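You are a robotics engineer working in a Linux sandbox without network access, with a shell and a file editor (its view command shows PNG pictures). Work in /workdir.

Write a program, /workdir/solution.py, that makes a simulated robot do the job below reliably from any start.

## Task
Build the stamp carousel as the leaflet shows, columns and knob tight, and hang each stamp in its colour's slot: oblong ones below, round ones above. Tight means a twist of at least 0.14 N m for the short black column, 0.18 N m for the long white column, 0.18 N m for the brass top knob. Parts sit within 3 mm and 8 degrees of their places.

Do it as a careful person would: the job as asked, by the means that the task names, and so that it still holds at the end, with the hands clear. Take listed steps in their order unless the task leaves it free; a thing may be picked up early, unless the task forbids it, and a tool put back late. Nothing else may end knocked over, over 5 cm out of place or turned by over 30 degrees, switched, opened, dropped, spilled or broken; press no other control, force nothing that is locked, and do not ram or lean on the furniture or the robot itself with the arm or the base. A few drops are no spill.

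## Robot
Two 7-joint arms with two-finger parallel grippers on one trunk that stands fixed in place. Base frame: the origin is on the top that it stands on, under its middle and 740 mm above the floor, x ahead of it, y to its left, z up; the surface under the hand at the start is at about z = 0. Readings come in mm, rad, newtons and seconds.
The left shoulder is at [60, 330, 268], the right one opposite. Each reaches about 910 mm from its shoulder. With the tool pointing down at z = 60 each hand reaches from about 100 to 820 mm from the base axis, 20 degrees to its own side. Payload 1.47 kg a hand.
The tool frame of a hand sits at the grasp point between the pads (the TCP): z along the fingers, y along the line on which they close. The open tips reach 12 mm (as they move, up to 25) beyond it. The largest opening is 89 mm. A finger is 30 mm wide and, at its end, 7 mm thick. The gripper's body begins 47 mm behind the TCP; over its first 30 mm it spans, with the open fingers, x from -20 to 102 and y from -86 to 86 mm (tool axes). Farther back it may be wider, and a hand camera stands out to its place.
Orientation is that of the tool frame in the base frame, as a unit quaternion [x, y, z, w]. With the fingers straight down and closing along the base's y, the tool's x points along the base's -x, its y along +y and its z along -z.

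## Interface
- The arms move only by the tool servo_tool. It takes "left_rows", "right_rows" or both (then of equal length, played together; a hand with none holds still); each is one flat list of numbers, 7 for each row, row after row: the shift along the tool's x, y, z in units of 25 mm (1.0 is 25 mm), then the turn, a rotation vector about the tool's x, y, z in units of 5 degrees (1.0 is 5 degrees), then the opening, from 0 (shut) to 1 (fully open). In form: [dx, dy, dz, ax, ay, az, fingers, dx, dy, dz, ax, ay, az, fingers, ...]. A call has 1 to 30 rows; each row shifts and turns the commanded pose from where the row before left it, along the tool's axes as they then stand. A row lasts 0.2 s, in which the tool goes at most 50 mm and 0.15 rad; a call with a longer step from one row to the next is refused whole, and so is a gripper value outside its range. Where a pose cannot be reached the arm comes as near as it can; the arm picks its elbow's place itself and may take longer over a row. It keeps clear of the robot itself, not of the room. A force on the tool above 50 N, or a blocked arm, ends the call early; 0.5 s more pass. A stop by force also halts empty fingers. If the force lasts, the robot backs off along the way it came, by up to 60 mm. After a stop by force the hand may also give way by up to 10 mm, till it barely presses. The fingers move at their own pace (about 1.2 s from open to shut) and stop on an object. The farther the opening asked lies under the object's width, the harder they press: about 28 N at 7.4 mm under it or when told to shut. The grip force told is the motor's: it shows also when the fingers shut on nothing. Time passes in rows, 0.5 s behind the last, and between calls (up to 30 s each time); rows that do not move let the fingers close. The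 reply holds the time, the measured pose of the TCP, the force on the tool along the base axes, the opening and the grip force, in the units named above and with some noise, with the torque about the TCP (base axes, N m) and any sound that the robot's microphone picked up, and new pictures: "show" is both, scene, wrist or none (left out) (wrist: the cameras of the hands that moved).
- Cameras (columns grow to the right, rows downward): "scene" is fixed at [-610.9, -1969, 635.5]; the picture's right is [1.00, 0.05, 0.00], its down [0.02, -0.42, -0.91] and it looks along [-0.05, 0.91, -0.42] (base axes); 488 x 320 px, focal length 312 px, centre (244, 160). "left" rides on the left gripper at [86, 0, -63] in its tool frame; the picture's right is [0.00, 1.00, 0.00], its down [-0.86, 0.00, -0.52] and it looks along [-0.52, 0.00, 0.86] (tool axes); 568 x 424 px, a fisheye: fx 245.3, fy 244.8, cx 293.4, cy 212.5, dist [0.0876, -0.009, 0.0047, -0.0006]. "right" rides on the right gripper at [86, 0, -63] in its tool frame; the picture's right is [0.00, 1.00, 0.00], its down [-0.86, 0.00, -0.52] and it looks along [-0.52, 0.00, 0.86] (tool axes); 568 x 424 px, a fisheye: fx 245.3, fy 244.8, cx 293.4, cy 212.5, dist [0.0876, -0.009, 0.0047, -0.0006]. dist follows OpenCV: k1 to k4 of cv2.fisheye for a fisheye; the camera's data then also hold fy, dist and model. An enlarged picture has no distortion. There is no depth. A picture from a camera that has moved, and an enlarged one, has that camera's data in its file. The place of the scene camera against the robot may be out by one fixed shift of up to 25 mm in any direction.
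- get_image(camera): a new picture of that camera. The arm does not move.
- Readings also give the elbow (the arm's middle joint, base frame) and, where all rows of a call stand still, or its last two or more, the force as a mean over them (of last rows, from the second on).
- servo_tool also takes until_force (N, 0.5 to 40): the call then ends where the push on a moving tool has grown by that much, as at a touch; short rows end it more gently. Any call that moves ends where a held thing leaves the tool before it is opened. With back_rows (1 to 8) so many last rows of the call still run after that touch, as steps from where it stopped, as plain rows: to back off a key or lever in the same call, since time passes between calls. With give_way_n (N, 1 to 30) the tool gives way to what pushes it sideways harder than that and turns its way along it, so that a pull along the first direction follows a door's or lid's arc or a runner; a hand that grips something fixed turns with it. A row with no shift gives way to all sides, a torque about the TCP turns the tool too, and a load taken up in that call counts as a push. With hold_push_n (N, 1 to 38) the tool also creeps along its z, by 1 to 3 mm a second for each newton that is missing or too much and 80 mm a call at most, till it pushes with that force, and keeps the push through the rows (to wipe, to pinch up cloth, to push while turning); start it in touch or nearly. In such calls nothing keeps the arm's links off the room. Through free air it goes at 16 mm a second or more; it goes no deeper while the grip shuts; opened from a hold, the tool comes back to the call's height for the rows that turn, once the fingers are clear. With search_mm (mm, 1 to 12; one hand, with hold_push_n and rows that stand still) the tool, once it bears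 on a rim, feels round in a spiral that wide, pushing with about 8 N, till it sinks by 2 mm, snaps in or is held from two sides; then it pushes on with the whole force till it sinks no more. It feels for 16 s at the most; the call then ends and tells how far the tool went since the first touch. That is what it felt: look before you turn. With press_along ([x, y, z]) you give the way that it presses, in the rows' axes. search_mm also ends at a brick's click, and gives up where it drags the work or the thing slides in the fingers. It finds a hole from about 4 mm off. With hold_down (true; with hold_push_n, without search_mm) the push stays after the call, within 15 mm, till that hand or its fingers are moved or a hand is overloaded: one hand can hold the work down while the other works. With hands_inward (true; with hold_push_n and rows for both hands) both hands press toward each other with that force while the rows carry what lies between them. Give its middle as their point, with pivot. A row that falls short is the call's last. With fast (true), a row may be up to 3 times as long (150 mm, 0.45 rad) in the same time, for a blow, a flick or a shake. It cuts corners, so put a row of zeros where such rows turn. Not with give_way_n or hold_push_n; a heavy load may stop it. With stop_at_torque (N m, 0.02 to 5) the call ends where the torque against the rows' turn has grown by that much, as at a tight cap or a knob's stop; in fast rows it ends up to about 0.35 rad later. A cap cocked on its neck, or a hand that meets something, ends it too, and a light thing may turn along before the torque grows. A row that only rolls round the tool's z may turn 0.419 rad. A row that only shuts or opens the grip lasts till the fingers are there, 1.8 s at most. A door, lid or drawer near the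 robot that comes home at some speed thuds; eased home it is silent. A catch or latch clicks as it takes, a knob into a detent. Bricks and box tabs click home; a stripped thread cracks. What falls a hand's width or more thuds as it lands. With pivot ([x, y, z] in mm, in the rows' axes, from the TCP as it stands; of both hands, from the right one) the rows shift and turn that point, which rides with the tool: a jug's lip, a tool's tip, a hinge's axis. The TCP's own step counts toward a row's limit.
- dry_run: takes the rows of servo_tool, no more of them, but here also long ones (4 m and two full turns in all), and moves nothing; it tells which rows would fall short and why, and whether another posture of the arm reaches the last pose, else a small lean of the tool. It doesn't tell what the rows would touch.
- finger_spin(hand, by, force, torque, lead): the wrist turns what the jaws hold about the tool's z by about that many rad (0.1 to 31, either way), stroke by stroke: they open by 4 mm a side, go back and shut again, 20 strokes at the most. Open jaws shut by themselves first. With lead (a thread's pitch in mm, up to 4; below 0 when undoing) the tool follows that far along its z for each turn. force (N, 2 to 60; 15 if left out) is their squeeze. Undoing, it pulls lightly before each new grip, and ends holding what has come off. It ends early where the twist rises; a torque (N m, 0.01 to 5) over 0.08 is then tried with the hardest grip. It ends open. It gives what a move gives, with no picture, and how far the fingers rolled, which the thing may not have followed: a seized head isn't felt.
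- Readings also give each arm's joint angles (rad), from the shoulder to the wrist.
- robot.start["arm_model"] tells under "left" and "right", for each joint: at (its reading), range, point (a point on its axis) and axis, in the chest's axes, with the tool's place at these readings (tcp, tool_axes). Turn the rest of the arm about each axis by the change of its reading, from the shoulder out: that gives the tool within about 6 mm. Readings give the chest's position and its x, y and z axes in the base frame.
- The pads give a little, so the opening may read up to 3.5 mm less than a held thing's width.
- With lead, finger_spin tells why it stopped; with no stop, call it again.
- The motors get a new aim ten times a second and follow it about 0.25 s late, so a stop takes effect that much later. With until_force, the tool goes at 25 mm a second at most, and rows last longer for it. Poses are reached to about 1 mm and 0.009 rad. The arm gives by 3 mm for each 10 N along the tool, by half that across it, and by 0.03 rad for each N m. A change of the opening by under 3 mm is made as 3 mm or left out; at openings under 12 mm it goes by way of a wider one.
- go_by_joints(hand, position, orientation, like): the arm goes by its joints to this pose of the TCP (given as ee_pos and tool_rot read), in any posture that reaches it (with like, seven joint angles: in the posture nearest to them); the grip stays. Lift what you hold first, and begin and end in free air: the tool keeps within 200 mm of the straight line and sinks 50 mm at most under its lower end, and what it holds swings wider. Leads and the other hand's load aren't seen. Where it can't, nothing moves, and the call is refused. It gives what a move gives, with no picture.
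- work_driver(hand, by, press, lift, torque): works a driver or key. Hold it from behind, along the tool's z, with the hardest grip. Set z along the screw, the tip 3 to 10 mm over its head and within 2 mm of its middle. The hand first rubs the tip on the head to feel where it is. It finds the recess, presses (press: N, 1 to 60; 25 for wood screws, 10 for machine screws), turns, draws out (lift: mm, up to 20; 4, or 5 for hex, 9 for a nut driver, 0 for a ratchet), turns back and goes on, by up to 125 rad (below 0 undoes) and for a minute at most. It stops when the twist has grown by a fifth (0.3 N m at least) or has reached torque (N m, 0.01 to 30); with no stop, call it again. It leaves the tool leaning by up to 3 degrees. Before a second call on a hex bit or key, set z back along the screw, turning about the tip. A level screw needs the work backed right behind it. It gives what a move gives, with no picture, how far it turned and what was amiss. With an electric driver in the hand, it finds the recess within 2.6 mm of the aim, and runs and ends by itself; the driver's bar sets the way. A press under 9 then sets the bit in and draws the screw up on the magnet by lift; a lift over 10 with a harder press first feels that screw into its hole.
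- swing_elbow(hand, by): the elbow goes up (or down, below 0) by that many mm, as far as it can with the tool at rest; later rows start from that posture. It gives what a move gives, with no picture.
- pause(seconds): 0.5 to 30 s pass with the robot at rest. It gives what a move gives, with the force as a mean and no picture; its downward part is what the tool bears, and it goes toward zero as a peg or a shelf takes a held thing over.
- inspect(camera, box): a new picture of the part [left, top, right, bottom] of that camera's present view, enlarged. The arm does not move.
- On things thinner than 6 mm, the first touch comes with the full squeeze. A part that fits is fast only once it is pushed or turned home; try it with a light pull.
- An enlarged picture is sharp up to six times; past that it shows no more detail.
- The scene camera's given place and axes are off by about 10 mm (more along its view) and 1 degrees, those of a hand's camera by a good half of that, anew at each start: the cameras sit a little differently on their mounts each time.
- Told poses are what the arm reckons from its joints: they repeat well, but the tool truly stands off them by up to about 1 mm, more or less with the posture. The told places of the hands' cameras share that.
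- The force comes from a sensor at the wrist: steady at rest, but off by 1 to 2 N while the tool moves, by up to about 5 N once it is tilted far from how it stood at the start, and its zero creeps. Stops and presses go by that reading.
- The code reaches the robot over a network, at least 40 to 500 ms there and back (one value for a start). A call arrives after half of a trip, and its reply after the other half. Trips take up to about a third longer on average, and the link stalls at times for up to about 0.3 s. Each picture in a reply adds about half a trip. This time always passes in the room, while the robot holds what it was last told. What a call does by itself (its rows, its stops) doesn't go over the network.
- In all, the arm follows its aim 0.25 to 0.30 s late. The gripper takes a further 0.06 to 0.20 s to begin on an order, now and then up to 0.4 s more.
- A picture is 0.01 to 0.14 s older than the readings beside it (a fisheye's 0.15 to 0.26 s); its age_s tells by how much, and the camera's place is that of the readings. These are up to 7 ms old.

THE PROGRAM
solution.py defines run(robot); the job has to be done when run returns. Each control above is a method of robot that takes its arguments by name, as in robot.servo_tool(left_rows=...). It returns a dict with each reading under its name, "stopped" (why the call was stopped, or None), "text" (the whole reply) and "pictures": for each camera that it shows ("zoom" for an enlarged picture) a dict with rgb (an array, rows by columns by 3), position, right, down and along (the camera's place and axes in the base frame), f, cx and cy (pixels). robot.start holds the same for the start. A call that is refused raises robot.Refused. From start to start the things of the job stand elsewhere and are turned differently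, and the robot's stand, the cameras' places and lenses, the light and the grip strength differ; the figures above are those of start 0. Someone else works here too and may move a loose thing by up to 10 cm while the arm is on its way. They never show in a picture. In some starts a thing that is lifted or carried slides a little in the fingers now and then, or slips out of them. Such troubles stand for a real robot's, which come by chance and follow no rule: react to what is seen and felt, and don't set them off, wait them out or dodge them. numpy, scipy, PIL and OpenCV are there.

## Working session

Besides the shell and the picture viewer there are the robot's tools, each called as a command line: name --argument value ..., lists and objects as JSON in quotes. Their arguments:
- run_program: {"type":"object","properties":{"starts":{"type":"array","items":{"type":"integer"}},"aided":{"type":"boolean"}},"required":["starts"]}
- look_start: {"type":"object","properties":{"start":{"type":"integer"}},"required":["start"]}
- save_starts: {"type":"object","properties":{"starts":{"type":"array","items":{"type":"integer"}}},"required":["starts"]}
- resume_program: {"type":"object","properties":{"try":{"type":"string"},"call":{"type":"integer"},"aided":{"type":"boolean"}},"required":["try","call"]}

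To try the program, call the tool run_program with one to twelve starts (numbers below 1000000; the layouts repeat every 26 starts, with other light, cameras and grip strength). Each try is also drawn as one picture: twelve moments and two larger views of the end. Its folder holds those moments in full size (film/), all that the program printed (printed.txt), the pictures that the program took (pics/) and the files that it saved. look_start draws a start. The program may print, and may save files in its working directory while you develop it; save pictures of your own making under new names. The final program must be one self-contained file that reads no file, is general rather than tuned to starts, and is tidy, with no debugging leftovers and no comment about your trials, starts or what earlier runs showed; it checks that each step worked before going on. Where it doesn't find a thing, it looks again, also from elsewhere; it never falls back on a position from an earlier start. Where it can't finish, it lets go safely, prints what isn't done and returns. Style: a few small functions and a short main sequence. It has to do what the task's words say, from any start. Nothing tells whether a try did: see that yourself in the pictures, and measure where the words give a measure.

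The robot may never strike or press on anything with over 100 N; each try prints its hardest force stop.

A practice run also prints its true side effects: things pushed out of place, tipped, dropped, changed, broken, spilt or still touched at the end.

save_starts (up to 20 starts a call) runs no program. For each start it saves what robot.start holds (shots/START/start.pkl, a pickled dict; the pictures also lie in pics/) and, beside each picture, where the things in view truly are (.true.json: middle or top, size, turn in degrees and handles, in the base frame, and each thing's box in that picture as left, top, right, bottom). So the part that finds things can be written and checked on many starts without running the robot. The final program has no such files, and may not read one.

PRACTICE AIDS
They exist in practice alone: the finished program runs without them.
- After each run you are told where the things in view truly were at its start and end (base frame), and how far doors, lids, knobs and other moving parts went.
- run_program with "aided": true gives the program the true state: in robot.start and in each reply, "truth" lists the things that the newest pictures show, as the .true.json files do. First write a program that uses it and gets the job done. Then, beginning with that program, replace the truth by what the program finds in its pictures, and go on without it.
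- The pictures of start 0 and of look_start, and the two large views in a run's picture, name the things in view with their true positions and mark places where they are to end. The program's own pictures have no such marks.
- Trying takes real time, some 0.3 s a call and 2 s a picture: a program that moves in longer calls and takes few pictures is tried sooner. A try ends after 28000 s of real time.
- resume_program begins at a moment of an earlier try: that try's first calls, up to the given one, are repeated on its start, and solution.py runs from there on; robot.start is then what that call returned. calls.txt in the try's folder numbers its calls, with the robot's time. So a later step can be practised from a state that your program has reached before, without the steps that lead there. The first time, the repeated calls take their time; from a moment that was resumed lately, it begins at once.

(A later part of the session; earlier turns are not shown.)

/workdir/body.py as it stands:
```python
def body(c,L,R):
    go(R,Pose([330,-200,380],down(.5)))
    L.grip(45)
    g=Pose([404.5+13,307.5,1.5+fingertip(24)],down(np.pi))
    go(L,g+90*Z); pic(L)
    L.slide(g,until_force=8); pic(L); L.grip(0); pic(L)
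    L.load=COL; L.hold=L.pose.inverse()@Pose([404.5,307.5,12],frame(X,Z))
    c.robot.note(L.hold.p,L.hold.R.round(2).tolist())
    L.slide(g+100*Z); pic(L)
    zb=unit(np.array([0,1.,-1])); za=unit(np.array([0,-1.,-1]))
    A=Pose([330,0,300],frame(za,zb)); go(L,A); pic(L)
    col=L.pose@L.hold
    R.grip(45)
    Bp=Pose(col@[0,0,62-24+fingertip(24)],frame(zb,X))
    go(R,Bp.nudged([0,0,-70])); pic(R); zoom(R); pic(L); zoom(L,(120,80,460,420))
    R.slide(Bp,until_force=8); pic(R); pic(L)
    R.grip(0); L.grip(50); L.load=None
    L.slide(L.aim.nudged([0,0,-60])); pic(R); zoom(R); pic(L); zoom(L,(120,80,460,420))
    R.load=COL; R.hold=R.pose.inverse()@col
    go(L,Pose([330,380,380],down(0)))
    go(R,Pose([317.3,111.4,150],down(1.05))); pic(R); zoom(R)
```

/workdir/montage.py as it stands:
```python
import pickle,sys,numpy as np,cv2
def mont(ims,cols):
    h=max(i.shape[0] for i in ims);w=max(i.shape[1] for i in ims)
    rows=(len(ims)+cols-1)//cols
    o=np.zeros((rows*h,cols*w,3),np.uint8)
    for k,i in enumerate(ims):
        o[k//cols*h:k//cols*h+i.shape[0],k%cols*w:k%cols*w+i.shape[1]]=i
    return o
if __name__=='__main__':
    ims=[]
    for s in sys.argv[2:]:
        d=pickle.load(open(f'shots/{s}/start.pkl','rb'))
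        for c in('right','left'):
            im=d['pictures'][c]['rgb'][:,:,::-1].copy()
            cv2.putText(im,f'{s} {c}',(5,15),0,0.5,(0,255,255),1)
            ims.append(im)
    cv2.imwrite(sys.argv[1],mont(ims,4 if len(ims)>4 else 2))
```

run_program --starts '[1]'

```text
start 1: the program ran to its end; ended at 38 s after 32 calls; force stops 0; side effects: none; picture: runs/007_start1/film.png
truly, at the start (base frame, mm): large slotted disc middle [295.0, 473.0, 8.0], turned -118.0 degrees; red oblong stamp middle [123.0, -36.0, 33.0], turned -24.0 degrees; orange oblong stamp middle [442.0, 75.0, 33.0], turned 100.0 degrees; yellow oblong stamp middle [260.0, -85.0, 33.0], turned -120.0 degrees; green oblong stamp middle [491.0, -315.0, 33.0], turned 133.0 degrees; teal oblong stamp middle [370.0, -65.0, 33.0], turned -118.0 degrees; blue oblong stamp middle [447.0, -44.0, 33.0], turned 38.0 degrees; purple oblong stamp middle [143.0, -253.0, 33.0], turned -85.0 degrees; black oblong stamp middle [280.0, -206.0, 33.0], turned 23.0 degrees; small slotted disc middle [613.0, 575.0, 8.0], turned -93.0 degrees; red round stamp middle [310.0, -11.0, 33.0], turned 13.0 degrees; white round stamp middle [464.0, 11.0, 33.0], turned 73.0 degrees; green round stamp middle [149.0, -193.0, 33.0], turned -128.0 degrees; yellow round stamp middle [341.0, -339.0, 33.0], turned 155.0 degrees; blue round stamp middle [208.0, 232.0, 33.0], turned -107.0 degrees; black round stamp middle [260.0, -360.0, 33.0], turned 3.0 degrees
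truly, at the end (base frame, mm): large slotted disc middle [295.0, 473.0, 8.0], turned -118.0 degrees; red oblong stamp middle [123.0, -36.0, 33.0], turned -24.0 degrees; orange oblong stamp middle [442.0, 75.0, 33.0], turned 100.0 degrees; yellow oblong stamp middle [260.0, -85.0, 33.0], turned -120.0 degrees; green oblong stamp middle [491.0, -315.0, 33.0], turned 133.0 degrees; teal oblong stamp middle [370.0, -65.0, 33.0], turned -118.0 degrees; blue oblong stamp middle [447.0, -44.0, 33.0], turned 38.0 degrees; purple oblong stamp middle [143.0, -253.0, 33.0], turned -85.0 degrees; black oblong stamp middle [280.0, -206.0, 33.0], turned 23.0 degrees; small slotted disc middle [613.0, 575.0, 8.0], turned -93.0 degrees; red round stamp middle [310.0, -11.0, 33.0], turned 13.0 degrees; white round stamp middle [464.0, 11.0, 33.0], turned 73.0 degrees; green round stamp middle [149.0, -193.0, 33.0], turned -128.0 degrees; yellow round stamp middle [341.0, -339.0, 33.0], turned 155.0 degrees; blue round stamp middle [208.0, 232.0, 33.0], turned -107.0 degrees; black round stamp middle [260.0, -360.0, 33.0], turned 3.0 degrees
```

```bash
cd /workdir && ls && ls runs && cat runs/007_start1/log.txt | cut -c1-260 | head -90
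```

```text
ba.py
body.py
bx.sh
cam.py
devlog.py
exp_base.py
kin.py
lib0.py
lib1.py
m2.py
meas.py
montage.py
pics
room0.py
runs
shots
show.py
solution.py
src
start0
t_kin.py
topview.py
v
vis0.py
003_start1
004_start1
005_start1
006_start1
006_start27
006_start53
007_start1
1 3.8 go_by_joints R {position: [330.0,-200.0,380.0]} p[329.9,-199.8,380.3] F[0.1,0.1,0.0] T[-0.01,0.0,0.0] w88.8 g0.0 dq0.01 j[0.44,-0.58,0.01,2.13,0.0,1.59,-0.06]
2 5.2 servo_tool L {n: 1,d: [0.0,0.0,0.0],o: 45} p[395.1,241.6,333.4] F[0.0,0.1,0.0] T[0.0,0.0,0.0] w45.6 g0.1
3 6.9 go_by_joints L {position: [417.5,307.5,116.4]} p[417.5,307.6,116.1] F[0.1,0.0,0.2] T[0.0,0.01,0.0] w45.6 g0.1 dq0.00 j[0.55,-0.22,-0.5,2.6,-0.15,0.74,-2.96]
4  get_image L  pic1
5 11.9 servo_tool L {until_force: 8,n: 4,d: [0.0,0.0,90.0],o: 45} p[418.2,306.5,46.8] F[0.6,-0.7,2.1] T[0.02,-0.03,-0.01] w45.6 g0.0 stopped in row 4 (left hand): the force on the tool changed by as much as was asked; the commanded pose now lies on the row's l
6  get_image L  pic2
7 13.6 servo_tool L {n: 1,d: [0.0,0.0,0.0],o: 0} p[417.4,307.3,46.2] F[0.0,0.2,-0.4] T[-0.03,-0.01,0.01] w0.0 g21.5
8  get_image L  pic3
# [12.9  0.  34.2] [[0.0, -0.0, -1.0], [0.0, -1.0, 0.0], [-1.0, -0.0, 0.0]]
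9 14.9 servo_tool L {n: 3,d: [0.4,1.2,-79.6],o: 0} p[417.3,309.1,126.0] F[0.0,0.0,-0.2] T[0.0,0.0,0.01] w0.0 g21.8
10  get_image L  pic4
11 20.5 go_by_joints L {position: [330.0,0.0,300.0]} p[330.3,-0.0,300.4] F[-1.3,1.7,-0.7] T[-0.26,-0.13,0.13] w0.0 g21.9 dq0.00 j[0.65,-0.51,0.0,2.53,0.9,0.8,1.68]
12  get_image L  pic5
13 22.2 servo_tool R {n: 1,d: [0.0,0.0,0.0],o: 45} p[330.0,-199.9,380.2] F[0.0,0.0,-0.1] T[0.01,-0.01,0.0] w44.7 g0.0
14 23.9 go_by_joints R {position: [330.5,-109.1,361.1]} p[330.0,-109.0,360.9] F[-0.2,0.1,-0.2] T[0.02,-0.03,-0.02] w44.7 g0.1 dq0.01 j[0.24,-0.71,-0.0,2.48,0.8,1.27,0.03]
15  get_image R  pic6
16  inspect R {box: [170,100,410,340]} pic7 2.06 times; it has an f, cx and cy of its own
17  get_image L  pic8
18  inspect L {box: [120,80,460,420]} pic9 1.15 times; it has an f, cx and cy of its own
19 27.9 servo_tool R {until_force: 8,n: 3,d: [0.0,-0.0,70.0],o: 45} p[330.1,-59.3,311.5] F[-0.4,0.3,-0.1] T[-0.01,-0.05,-0.04] w44.7 g0.2
20  get_image R  pic10
21  get_image L  pic11
22 29.7 servo_tool R {n: 1,d: [0.0,0.0,0.0],o: 0} p[330.1,-59.7,311.6] F[-0.4,0.3,-0.2] T[0.0,-0.04,-0.03] w0.0 g17.6
23 31.7 servo_tool L {n: 1,d: [0.0,0.0,0.0],o: 50} p[329.9,-0.2,299.5] F[-1.3,1.7,-0.8] T[-0.26,-0.14,0.14] w49.5 g0.0
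24 32.7 servo_tool L {n: 2,d: [-0.0,0.0,-60.0],o: 50} p[330.2,42.2,342.5] F[-1.1,1.7,-0.6] T[-0.25,-0.13,0.12] w49.5 g0.0
25  get_image R  pic12
26  inspect R {box: [170,100,410,340]} pic13 2.06 times; it has an f, cx and cy of its own
27  get_image L  pic14
28  inspect L {box: [120,80,460,420]} pic15 1.15 times; it has an f, cx and cy of its own
29 36.2 go_by_joints L {position: [330.0,380.0,380.0]} p[329.9,380.2,380.0] F[-0.2,-0.2,0.0] T[0.02,-0.05,0.0] w49.5 g0.2 dq0.01 j[-0.18,-0.66,-0.01,2.18,0.0,1.62,-0.18]
30 38.3 go_by_joints R {position: [317.3,111.4,150.0]} p[316.7,112.1,149.6] F[0.1,0.0,-0.1] T[0.0,0.01,0.0] w0.0 g17.5 dq0.02 j[1.02,0.22,0.02,2.0,-0.01,0.92,0.0]
31  get_image R  pic16
32  inspect R {box: [170,100,410,340]} pic17 2.06 times; it has an f, cx and cy of its own
# real time 28
```

```bash
cd /workdir && cat bx.sh && cat src/00_head.py src/10_geometry.py src/20_arm.py
```

```text
cat src/00_head.py src/10_geometry.py src/20_arm.py src/30_hand.py devlog.py exp_base.py body.py > solution.py
from functools import lru_cache
from itertools import permutations

import cv2
import numpy as np
from scipy import ndimage
from scipy.optimize import least_squares
from scipy.spatial.distance import cdist
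from scipy.spatial.transform import Rotation


# ---------------------------------------------------------------- geometry

X, Y, Z = np.eye(3)


class Trouble(Exception):
    """A step did not work out and has to be planned anew."""


def turn(axis, angle):
    x, y, z = axis
    k = np.array([[0, -z, y], [z, 0, -x], [-y, x, 0]])
    return np.eye(3) + np.sin(angle) * k + (1 - np.cos(angle)) * k @ k


def rotvec(matrix):
    return Rotation.from_matrix(matrix).as_rotvec()


def from_rotvec(vector):
    return Rotation.from_rotvec(vector).as_matrix()


def unit(v):
    return v / (np.linalg.norm(v, axis=-1, keepdims=True) + 1e-12)


def heading(angle):
    return np.array([np.cos(angle), np.sin(angle), 0.0])


def bearing(v):
    return np.arctan2(v[1], v[0])


def wrap(angle, period=2 * np.pi):
    return (angle + period / 2) % period - period / 2


def frame(z, x):
    """Axes with the given z, and an x as near as can be to the given one."""
    y = unit(np.cross(z, x))
    return np.stack([np.cross(y, unit(z)), y, unit(z)], 1)


def down(yaw):
    """Tool axes with the fingers straight down and the camera toward yaw."""
    return frame(-Z, heading(yaw))


class Pose:
    def __init__(self, p=(0, 0, 0), R=np.eye(3)):
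        self.p, self.R = np.array(p, float), R

    def __matmul__(self, other):
        if isinstance(other, Pose):
            return Pose(self.p + self.R @ other.p, self.R @ other.R)
        return np.asarray(other) @ self.R.T + self.p

    def __add__(self, shift):
        return Pose(self.p + shift, self.R)

    def inverse(self):
        return Pose(-self.R.T @ self.p, self.R.T)

    def nudged(self, shift, spin=(0, 0, 0)):
        """Shifted along and turned about its own axes."""
        return self @ Pose(shift, from_rotvec(spin))

    @property
    def yaw(self):
        return bearing(self.R[:, 0])


class Solids:
    """Boxes and cylinders, each given as (pose, half sizes); a cylinder has two: radius and half length."""

    def __init__(self, items):
        self.p = np.array([pose.p for pose, _ in items])[:, None]
        self.R = np.array([pose.R for pose, _ in items])
        self.half = np.array([[h[0], h[-2] if len(h) == 3 else 1e6, h[-1]] for _, h in items])[:, None]
        self.round = np.array([len(h) == 2 for _, h in items])[:, None]

    def gap(self, balls):
        """The distance of each ball (x, y, z, radius) from the nearest solid."""
        local = np.abs((balls[:, :3] - self.p) @ self.R)
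        local[..., 0] = np.where(self.round, np.hypot(local[..., 0], local[..., 1]), local[..., 0])
        out = local - self.half
        distance = np.linalg.norm(np.maximum(out, 0), axis=2) + np.minimum(out.max(2), 0)
        return distance.min(0) - balls[:, 3]


def ball_gap(a, b):
    return (cdist(a[:, :3], b[:, :3]) - a[:, 3:] - b[:, 3]).min()


def ball_row(a, b, radius, count):
    return np.c_[np.linspace(a, b, count), np.full(count, radius)]


def placed(pose, balls):
    return np.c_[pose @ balls[:, :3], balls[:, 3]]


# ---------------------------------------------------------------- the arms

FULL_OPENING = 88.8
JOINT_MARGIN = 0.04


def fingertip(opening):
    """How far the fingertips reach beyond the TCP."""
    return np.sqrt(55 ** 2 - (opening / 2 - 9.5) ** 2) - 30


@lru_cache(None)
def hand_balls(opening):
    """Balls that cover the gripper and its camera, in the tool frame."""
    tip, half, balls = fingertip(opening), opening / 2, []
    for side in (1, -1):
        balls += [(x, side * (half + 3.5), tip - 4, 4) for x in (-11, -4, 4, 11)]
        balls += [(x, side * (half + 6.5), tip - z, 7) for x in (-8, 0, 8) for z in (15, 26, 37)]
        balls += [(0, side * (half + 7), tip - 48, 14), (0, side * (half + 25), tip - 60, 13),
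                  (0, side * (41 + 0.38 * opening), -40 - 0.26 * opening, 13),
                  (0, side * 32, -69, 23), (0, side * 17, -102, 38), (82, side * 9, -68, 22)]
    return np.array(balls + [(0, 0, -69, 23), (0, 0, -135, 42), (55, 0, -105, 28), (84, 0, -92, 26)], float)


class Kinematics:
    def __init__(self, model, chest):
        self.at, self.limits = np.array(model['at']), np.array(model['range'])
        self.points, self.axes = np.array(model['point']) + chest, unit(np.array(model['axis']))
        self.tool = Pose(np.array(model['tcp']) + chest, np.array(model['tool_axes']).T)
        self.shoulder = self.points[0]

    def chain(self, q):
        """The tool's pose, and a point on and the direction of each joint's axis."""
        R, shift, points, axes = np.eye(3), np.zeros(3), [], []
        for point, axis, angle in zip(self.points, self.axes, q - self.at):
            points.append(R @ point + shift)
            axes.append(R @ axis)
            R = R @ turn(axis, angle)
            shift = points[-1] - R @ point
        return Pose(shift, R) @ self.tool, np.array(points), np.array(axes)

    def allows(self, q):
        return (q > self.limits[:, 0] + JOINT_MARGIN).all() and (q < self.limits[:, 1] - JOINT_MARGIN).all()

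    def solve(self, pose, seed):
        """Joint angles near the seed, with its third joint kept, that reach the pose; None if there are none."""
        q, free = np.array(seed, float), [0, 1, 3, 4, 5, 6]
        for _ in range(25):
            tool, points, axes = self.chain(q)
            error = np.r_[(pose.p - tool.p) / 300, rotvec(pose.R @ tool.R.T)]
            if np.abs(error).max() < 1e-3:
                q = wrap(q - self.limits.mean(1)) + self.limits.mean(1)
                return q if self.allows(q) else None
            jacobian = np.c_[np.cross(axes, tool.p - points) / 300, axes].T[:, free]
            step = np.linalg.solve(jacobian.T @ jacobian + 1e-4 * np.eye(6), jacobian.T @ error)
            q[free] += step * min(1, 0.7 / np.abs(step).max())
        return None

    def postures(self, pose):
        """Postures that reach the pose, plainest first; near the arm's foot the wrist has to be turned over."""
        wrist = pose @ [0, 0, -240] - self.shoulder
        reach, sense = np.hypot(*wrist[:2]), self.axes[0, 2]
        if np.linalg.norm(wrist) > 740:
            return
        styles = [(0, 0), (0.5, 0), (-0.5, 0), (1.0, 0), (-1.0, 0)]
        if reach < 280:
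            styles = styles[:3] + [(swivel, np.pi) for swivel in (0.6, -0.6, 1.1, -1.1)]
        for swivel, over in styles:
            q = np.array([sense * bearing(wrist) - swivel, (reach - 480) / 380, swivel, 2.2, over, 0.9, 0])
            if over:
                q[[1, 3, 5]] = -0.3, 2.7, -0.7
            tool = self.chain(q)[0]
            q[6] = -sense * bearing(tool.R.T @ pose.R[:, 0])
            q = self.solve(pose, q)
            if q is not None:
                yield q

    def body(self, q):
        """The tool's pose, balls round the arm's near part and balls round its far part."""
        tool, points, axes = self.chain(q)
        shoulder, elbow, wrist = points[1], points[3], points[4]
        along = axes[4] * np.sign(axes[4] @ (wrist - elbow))
        near = [ball_row(shoulder * [1, 1, 0] + 30 * Z, shoulder, 55, 6),
                ball_row(shoulder - 45 * axes[1], shoulder + 45 * axes[1], 56, 2),
                ball_row(0.7 * shoulder + 0.3 * points[2], points[2], 58, 4)]
        far = [ball_row(elbow - 45 * axes[3], elbow + 45 * axes[3], 56, 2),
               ball_row(wrist - 300 * along, wrist - 60 * along, 52, 5),
               ball_row(wrist - 40 * axes[5], wrist + 40 * axes[5], 48, 2),
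               ball_row(tool @ [0, 0, -250], tool @ [0, 0, -175], 46, 3)]
        return tool, np.vstack(near), np.vstack(far)
```

```bash
cd /workdir && cat src/30_hand.py devlog.py exp_base.py body.py show.py
```

```text
SWEEP = np.array([600, 600, 350, 450, 250, 300, 110])  # mm that a hand may travel for a radian of each joint


class Hand:
    """One arm with its gripper and camera."""

    def __init__(self, cell, name):
        self.cell, self.name = cell, name
        self.arm = Kinematics(cell.reply['arm_model'][name], np.array(cell.reply['chest position']))
        self.aim, self.opening = self.pose, FULL_OPENING
        self.load, self.hold = None, None  # the thing held, and its pose in the tool frame
        self.lens = np.zeros(9)

    def read(self, what):
        return np.array(self.cell.reply[f'{self.name}_{what}'], float)

    @property
    def pose(self):
        return Pose(self.read('ee_pos'), Rotation.from_quat(self.read('tool_rot')).as_matrix())

    @property
    def q(self):
        return self.read('joint angles')

    @property
    def width(self):
        return float(self.read('grip_width'))

    @property
    def other(self):
        return next(hand for hand in self.cell.hands if hand is not self)

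    def balls(self):
        tool, near, far = self.arm.body(self.q)
        return np.vstack([near, far, placed(tool, self.end_balls())])

    def end_balls(self):
        balls = hand_balls(round(self.width))
        return np.vstack([balls, placed(self.hold, self.load.kind.balls)]) if self.load else balls

    def gap(self, q, solids, end, rival=None):
        """The room that a posture leaves to the solids, the arm itself and the other arm."""
        tool, near, far = self.arm.body(q)
        end = placed(tool, end)
        every = np.vstack([near[6:], far, end])
        gap = min(solids.gap(every).min(), ball_gap(end, near), ball_gap(far[-5:], near) + 30)
        return gap if rival is None else min(gap, ball_gap(every, rival))

    def reach(self, poses, solids, end, margin=3, rival=None):
        """A posture at the first pose from which the others can be gone through with that margin, or None."""
        if min(solids.gap(placed(pose, end)).min() for pose in poses) < margin:
            return None
        for first in self.arm.postures(poses[0]):
            q = first
            for pose in poses:
                before, q = q, self.arm.solve(pose, q)
                if q is None or np.abs(q - before).max() > 2 or self.gap(q, solids, end, rival) < margin:
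                    break
            else:
                return first
        return None

    def route(self, goal, rival):
        """Postures that lead to the goal by straight moves of the joints, or None."""
        solids, end, start = self.cell.solids(), self.end_balls(), self.q
        slack = [min(18, self.gap(q, solids, end, rival) - 1) for q in (start, goal)]
        nodes = [start, goal]
        for share in (0, 0.5, 1):
            q = start + share * (goal - start)
            for lift in (0.2, 0.45):
                nodes.append(q + lift * np.array([0, -1, 0, 0, 0, np.cos(q[4]), 0]))
            facing = self.arm.axes[0, 2] * bearing(self.arm.chain(q)[0].p - self.arm.shoulder)
            for roll in {start[6], goal[6], q[6]}:
                nodes.append(np.array([facing, -0.75, 0, 2.3, 0, 1.59, roll]))
        nodes = nodes[:2] + [q for q in nodes[2:] if self.arm.allows(q) and self.gap(q, solids, end, rival) > 18]

        @lru_cache(None)
        def free(i, j):
            a, b = nodes[i], nodes[j]
            count = int(np.abs(b - a) @ SWEEP / 25) + 3
            way = np.linspace(a, b, count)
            tips = np.array([self.arm.chain(q)[0].p for q in way])
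            stray = np.linalg.norm(tips - np.linspace(tips[0], tips[-1], count), axis=1).max()
            if stray > 170 or tips[:, 2].min() < min(tips[0, 2], tips[-1, 2]) - 35:
                return False
            need = np.minimum(18, np.minimum(slack[0] + np.arange(count) * 2 if i == 0 else 18,
                                             slack[1] + np.arange(count)[::-1] * 2 if j == 1 else 18))
            need = np.broadcast_to(need, count)
            return all(self.gap(way[k], solids, end, rival) >= need[k]
                       for k in sorted(range(1, count - 1), key=lambda k: k % 5))

        def cost(path):
            return sum(np.abs(nodes[j] - nodes[i]).max() + 0.8 for i, j in zip(path, path[1:]))

        between = range(2, len(nodes))
        paths = [(0, *via, 1) for count in range(4) for via in permutations(between, count)]
        for path in sorted(paths, key=cost):
            if all(free(i, j) for i, j in zip(path, path[1:])):
                return [nodes[k] for k in path[1:]]
        return None

    def travel(self, goal, pose=None):
        """Goes to a posture, and to the pose meant by it, round everything that is known."""
        way = self.route(goal, self.other.balls())
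        if way is None:
            raise Trouble(f'no free way for the {self.name} arm')
        for q in way:
            target = pose if pose and q is way[-1] else self.arm.chain(q)[0]
            reply = self.cell.call('go_by_joints', hand=self.name, position=target.p.tolist(), like=q.tolist(),
                                   orientation=Rotation.from_matrix(target.R).as_quat().tolist())
            self.aim = self.pose if reply['stopped'] else target
            if reply['stopped']:
                raise Trouble(reply['stopped'])

    def rows(self, rows, **options):
        """Plays rows of (shift in mm, turn in rad) along the tool's axes; tells whether they were cut short."""
        flat = [float(v) for shift, spin in rows
                for v in (*np.divide(shift, 25), *np.degrees(spin) / 5, min(1, self.opening / FULL_OPENING))]
        reply = self.cell.call('servo_tool', **{self.name + '_rows': flat}, **options)
        for shift, spin in rows:
            self.aim = self.aim.nudged(shift, spin)
        short = bool(reply['stopped']) or 'out of reach' in reply['text']
        if short or options.keys() - {'until_force'}:
            self.aim = self.pose
        return short

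    def slide(self, target, speed=150, **options):
        """Moves the tool on a straight line; tells whether it was stopped on the way."""
        start = self.aim
        shift, spin = target.p - start.p, rotvec(start.R.T @ target.R)
        count = int(max(np.linalg.norm(shift) / (0.2 * speed), np.linalg.norm(spin) / 0.14)) + 1
        rows = [((start.R @ from_rotvec(spin * k / count)).T @ shift / count, spin / count) for k in range(count)]
        return any(self.rows(rows[k:k + 30], **options) for k in range(0, count, 30))

    def grip(self, opening):
        self.opening = opening
        self.rows([(np.zeros(3), np.zeros(3))])




# ======== development only
import time as _time, pickle as _pickle, sys as _sys, json as _json
np.set_printoptions(precision=1, suppress=True, linewidth=200)
class Logged:
    def __init__(s, robot, n0=0):
        s.r=robot; s.start=robot.start; s.Refused=robot.Refused; s.n=n0; s.f=open('log.txt','w'); s.t0=_time.time(); s.npic=0; s.rec=[]
    def note(s,*a):
        print('#',*a,file=s.f,flush=True)
    def __getattr__(s,name):
        def f(**k):
            hands=[h for h in('left','right') if h+'_rows' in k or k.get('hand')==h or k.get('camera')==h]
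            arg={a:b for a,b in k.items() if a not in('left_rows','right_rows','hand','orientation','camera','like')}
            if 'position' in arg: arg['position']=[round(v,1) for v in arg['position']]
            for h in hands:
                if h+'_rows' in k:
                    r=np.array(k[h+'_rows']).reshape(-1,7); arg['n']=len(r); arg['d']=(r[:,:3].sum(0)*25).round(1).tolist(); arg['o']=round(float(r[-1,6])*88.8)
                    if np.abs(r[:,3:6].sum(0)).max()>.1: arg['w']=(r[:,3:6].sum(0)*5).round(0).tolist()
            try: r=getattr(s.r,name)(**k)
            except s.Refused as e:
                print('REFUSED',name,hands,arg,np.round(k.get('like',[]),2).tolist(),e,file=s.f,flush=True); s.rec.append(('refused',str(e))); raise
            s.n+=1
            s.rec.append({a:b for a,b in r.items() if a!='pictures'}|{'npics':list(r.get('pictures') or [])})
            extra=[l for l in r['text'].split('\n') if not l.startswith(('left_','right_','t:','chest','head','taken')) and 'joints allow' not in l]
            line=f"{s.n} {r.get('t','')} {name} {''.join(h[0].upper() for h in hands)} {arg if arg else ''}"
            if r.get('pictures'): s.npic+=1; line+=f' pic{s.npic}'
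            elif 'left_ee_pos' in r:
                for h in hands or ('left','right'):
                    line+=f" p{r[h+'_ee_pos']} F{r[h+'_contact_force']} T{r[h+'_ft_torque']} w{r[h+'_grip_width']} g{r[h+'_gripper_force']}"
                    if name=='go_by_joints': line+=' dq%.2f'%np.abs(np.array(k['like'])-r[h+'_joint angles']).max()
                    if name in('go_by_joints','finger_spin'): line+=f" j{np.round(r[h+'_joint angles'],2).tolist()}"
            print(line.replace("'",'').replace(', ',','),*extra,file=s.f,flush=True)
            return r
        return f
    def close(s):
        _pickle.dump(s.rec,open('rec.pkl','wb')); s.note('real time %.0f'%(_time.time()-s.t0))
class Kind: pass
class Thing: pass
COL=Thing(); COL.kind=Kind(); COL.kind.balls=ball_row([0,0,8],[0,0,75],14,5)
class Cell:
    def __init__(s,robot):
        s.robot=robot; s.reply=dict(robot.start)
        st=_pickle.load(open('/workdir/shots/1/start.pkl','rb')); s.reply['arm_model']=st['arm_model']
        s.hands=[Hand(s,'left'),Hand(s,'right')]; s.top=35
        for h in s.hands:
            h.opening=0 if h.read('gripper_force')>10 else h.width
    def call(s,name,**k):
        r=getattr(s.robot,name)(**k)
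        if 'left_ee_pos' in r: s.reply=r
        return r
    def solids(s):
        B=np.array([318,111,0.])
        it=[(Pose([0,0,-500]),(2000,2000,500)),(Pose(B+[928,0,0]),(500,2000,2000)),(Pose(B+[0,1092,0]),(2000,500,2000)),(Pose(B+[450,-1092,0]),(500,500,2000)),
            (Pose(B+[214,-18,0],turn(Y,.35)).nudged([0,0,150]),(4,215,152)),(Pose([-20,0,400]),(65,400)),(Pose(B),(92,s.top)),(Pose([300,-200,0]),(220,310,66))]
        return Solids(it)
def go(h,pose,margin=3):
    q=h.reach([pose],h.cell.solids(),h.end_balls(),margin); assert q is not None
    h.travel(q,pose)
def pic(h): h.cell.call('get_image',camera=h.name)
def zoom(h,box=(170,100,410,340)): h.cell.call('inspect',camera=h.name,box=list(box))
def run(robot):
    robot=Logged(robot)
    try:
        c=Cell(robot); body(c,*c.hands)
    finally: robot.close()
def body(c,L,R):
    go(R,Pose([330,-200,380],down(.5)))
    L.grip(45)
    g=Pose([404.5+13,307.5,1.5+fingertip(24)],down(np.pi))
    go(L,g+90*Z); pic(L)
    L.slide(g,until_force=8); pic(L); L.grip(0); pic(L)
    L.load=COL; L.hold=L.pose.inverse()@Pose([404.5,307.5,12],frame(X,Z))
    c.robot.note(L.hold.p,L.hold.R.round(2).tolist())
    L.slide(g+100*Z); pic(L)
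    zb=unit(np.array([0,1.,-1])); za=unit(np.array([0,-1.,-1]))
    A=Pose([330,0,300],frame(za,zb)); go(L,A); pic(L)
    col=L.pose@L.hold
    R.grip(45)
    Bp=Pose(col@[0,0,62-24+fingertip(24)],frame(zb,X))
    go(R,Bp.nudged([0,0,-70])); pic(R); zoom(R); pic(L); zoom(L,(120,80,460,420))
    R.slide(Bp,until_force=8); pic(R); pic(L)
    R.grip(0); L.grip(50); L.load=None
    L.slide(L.aim.nudged([0,0,-60])); pic(R); zoom(R); pic(L); zoom(L,(120,80,460,420))
    R.load=COL; R.hold=R.pose.inverse()@col
    go(L,Pose([330,380,380],down(0)))
    go(R,Pose([317.3,111.4,150],down(1.05))); pic(R); zoom(R)
import cv2,sys,glob,os
from montage import mont
run=sys.argv[1]
d=sorted(glob.glob(f'runs/{run}*'))[0]
fs=sorted(glob.glob(d+'/pics/*.png'),key=lambda f:int(os.path.basename(f).split('_')[0]))
a=int(sys.argv[2]) if len(sys.argv)>2 else 1; b=int(sys.argv[3]) if len(sys.argv)>3 else 10**6
kind=sys.argv[4] if len(sys.argv)>4 else ''
fs=[f for f in fs if a<=int(os.path.basename(f).split('_')[0])<=b and kind in os.path.basename(f)]
ims=[cv2.imread(f) for f in fs]
for i,f in zip(ims,fs): cv2.putText(i,f.split('/')[-1],(5,18),0,0.6,(0,255,255),2)
m=mont(ims,min(len(ims),4 if len(ims)>9 else 3))
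s=min(1,1700/m.shape[1],1500/m.shape[0])
cv2.imwrite('v/a.png',cv2.resize(m,None,fx=s,fy=s,interpolation=cv2.INTER_AREA)); print(len(ims))
```

```bash
cd /workdir && python3 show.py 007 && ls runs/007_start1 runs/007_start1/pics
```

```text
17
runs/007_start1:
calls.txt
film
film.png
log.txt
pics
printed.txt
rec.pkl
solution.py

runs/007_start1/pics:
000_left.json
000_left.png
000_right.json
000_right.png
000_scene.json
000_scene.png
005_left.json
005_left.png
008_left.json
008_left.png
010_left.json
010_left.png
012_left.json
012_left.png
015_left.json
015_left.png
018_right.json
018_right.png
019_zoom.json
019_zoom.png
020_left.json
020_left.png
021_zoom.json
021_zoom.png
024_right.json
024_right.png
025_left.json
025_left.png
029_right.json
029_right.png
030_zoom.json
030_zoom.png
031_left.json
031_left.png
033_zoom.json
033_zoom.png
037_right.json
037_right.png
038_zoom.json
038_zoom.png
```

View /workdir/v/a.png

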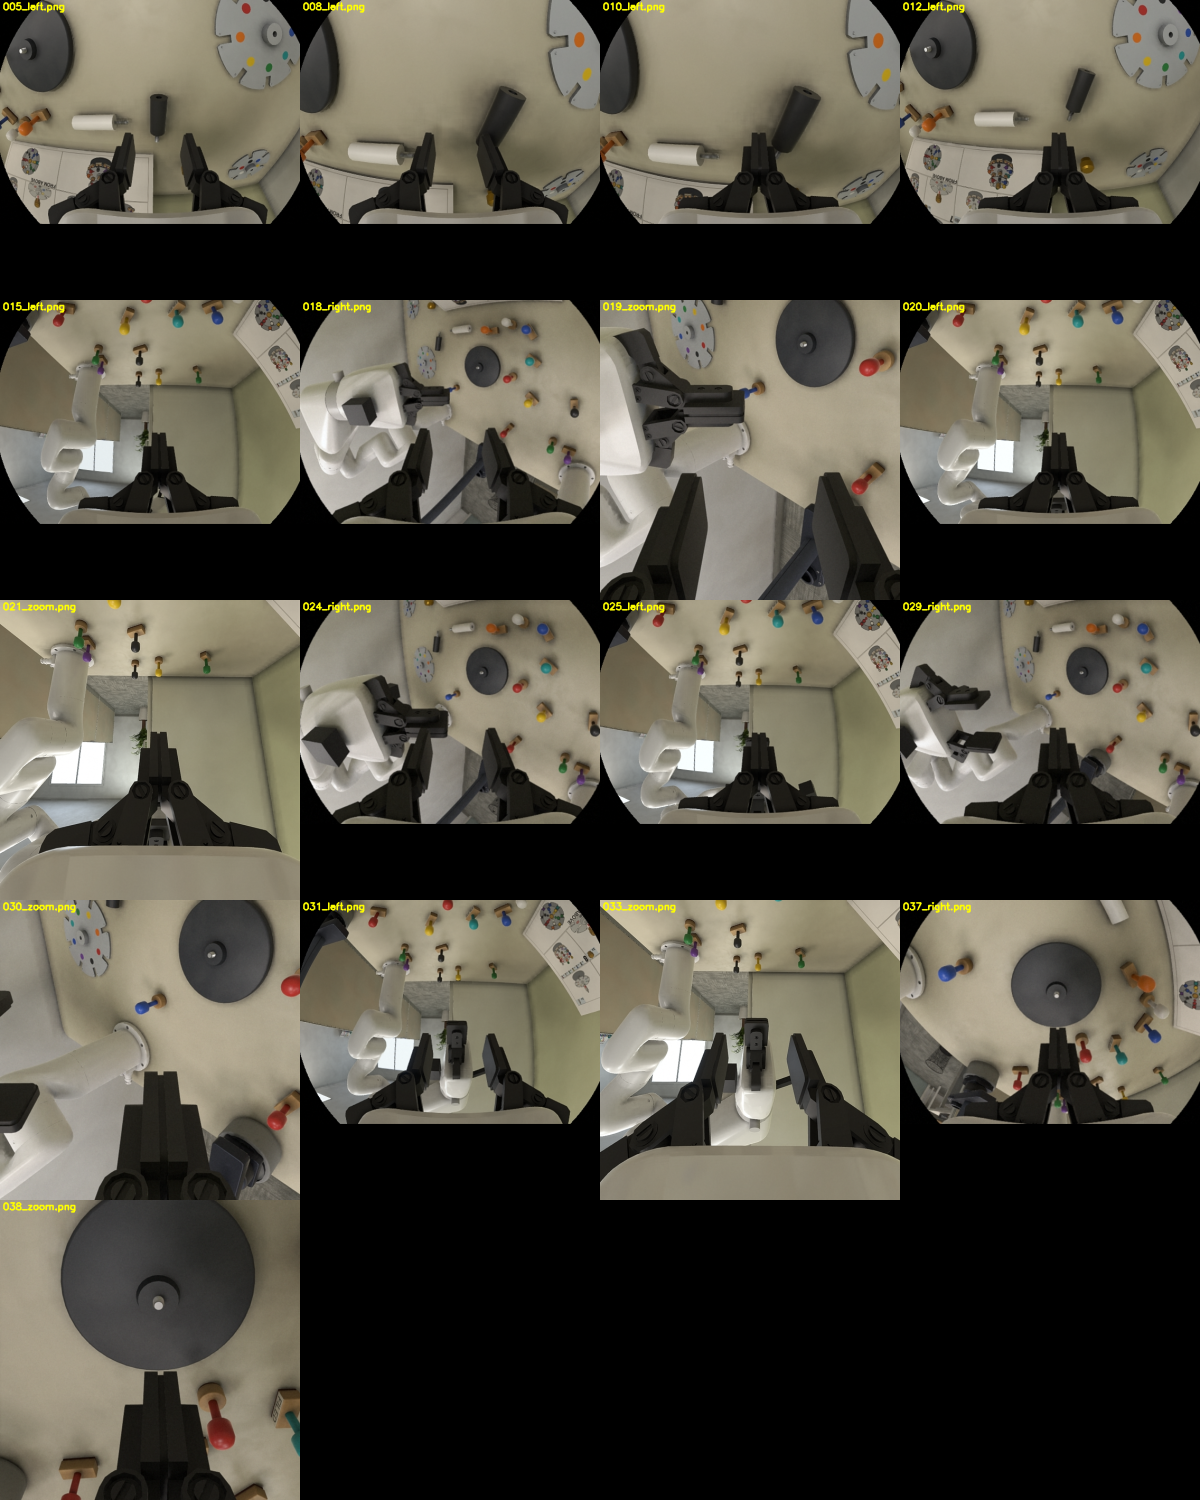

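```bash
cd /workdir && python3 show.py 007 5 12 && cat runs/007_start1/printed.txt | head -30; cat runs/007_start1/calls.txt | head -12 | cut -c1-200; sed -n 5p runs/007_start1/log.txt
```

```text
4
1 3.8 s go_by_joints
2 5.2 s servo_tool
3 6.9 s go_by_joints
4 6.9 s get_image
5 11.9 s servo_tool
6 11.9 s get_image
7 13.6 s servo_tool
8 13.7 s get_image
9 14.9 s servo_tool
10 15.0 s get_image
11 20.5 s go_by_joints
12 20.5 s get_image
5 11.9 servo_tool L {until_force: 8,n: 4,d: [0.0,0.0,90.0],o: 45} p[418.2,306.5,46.8] F[0.6,-0.7,2.1] T[0.02,-0.03,-0.01] w45.6 g0.0 stopped in row 4 (left hand): the force on the tool changed by as much as was asked; the commanded pose now lies on the row's line, as far along as the tool got
```

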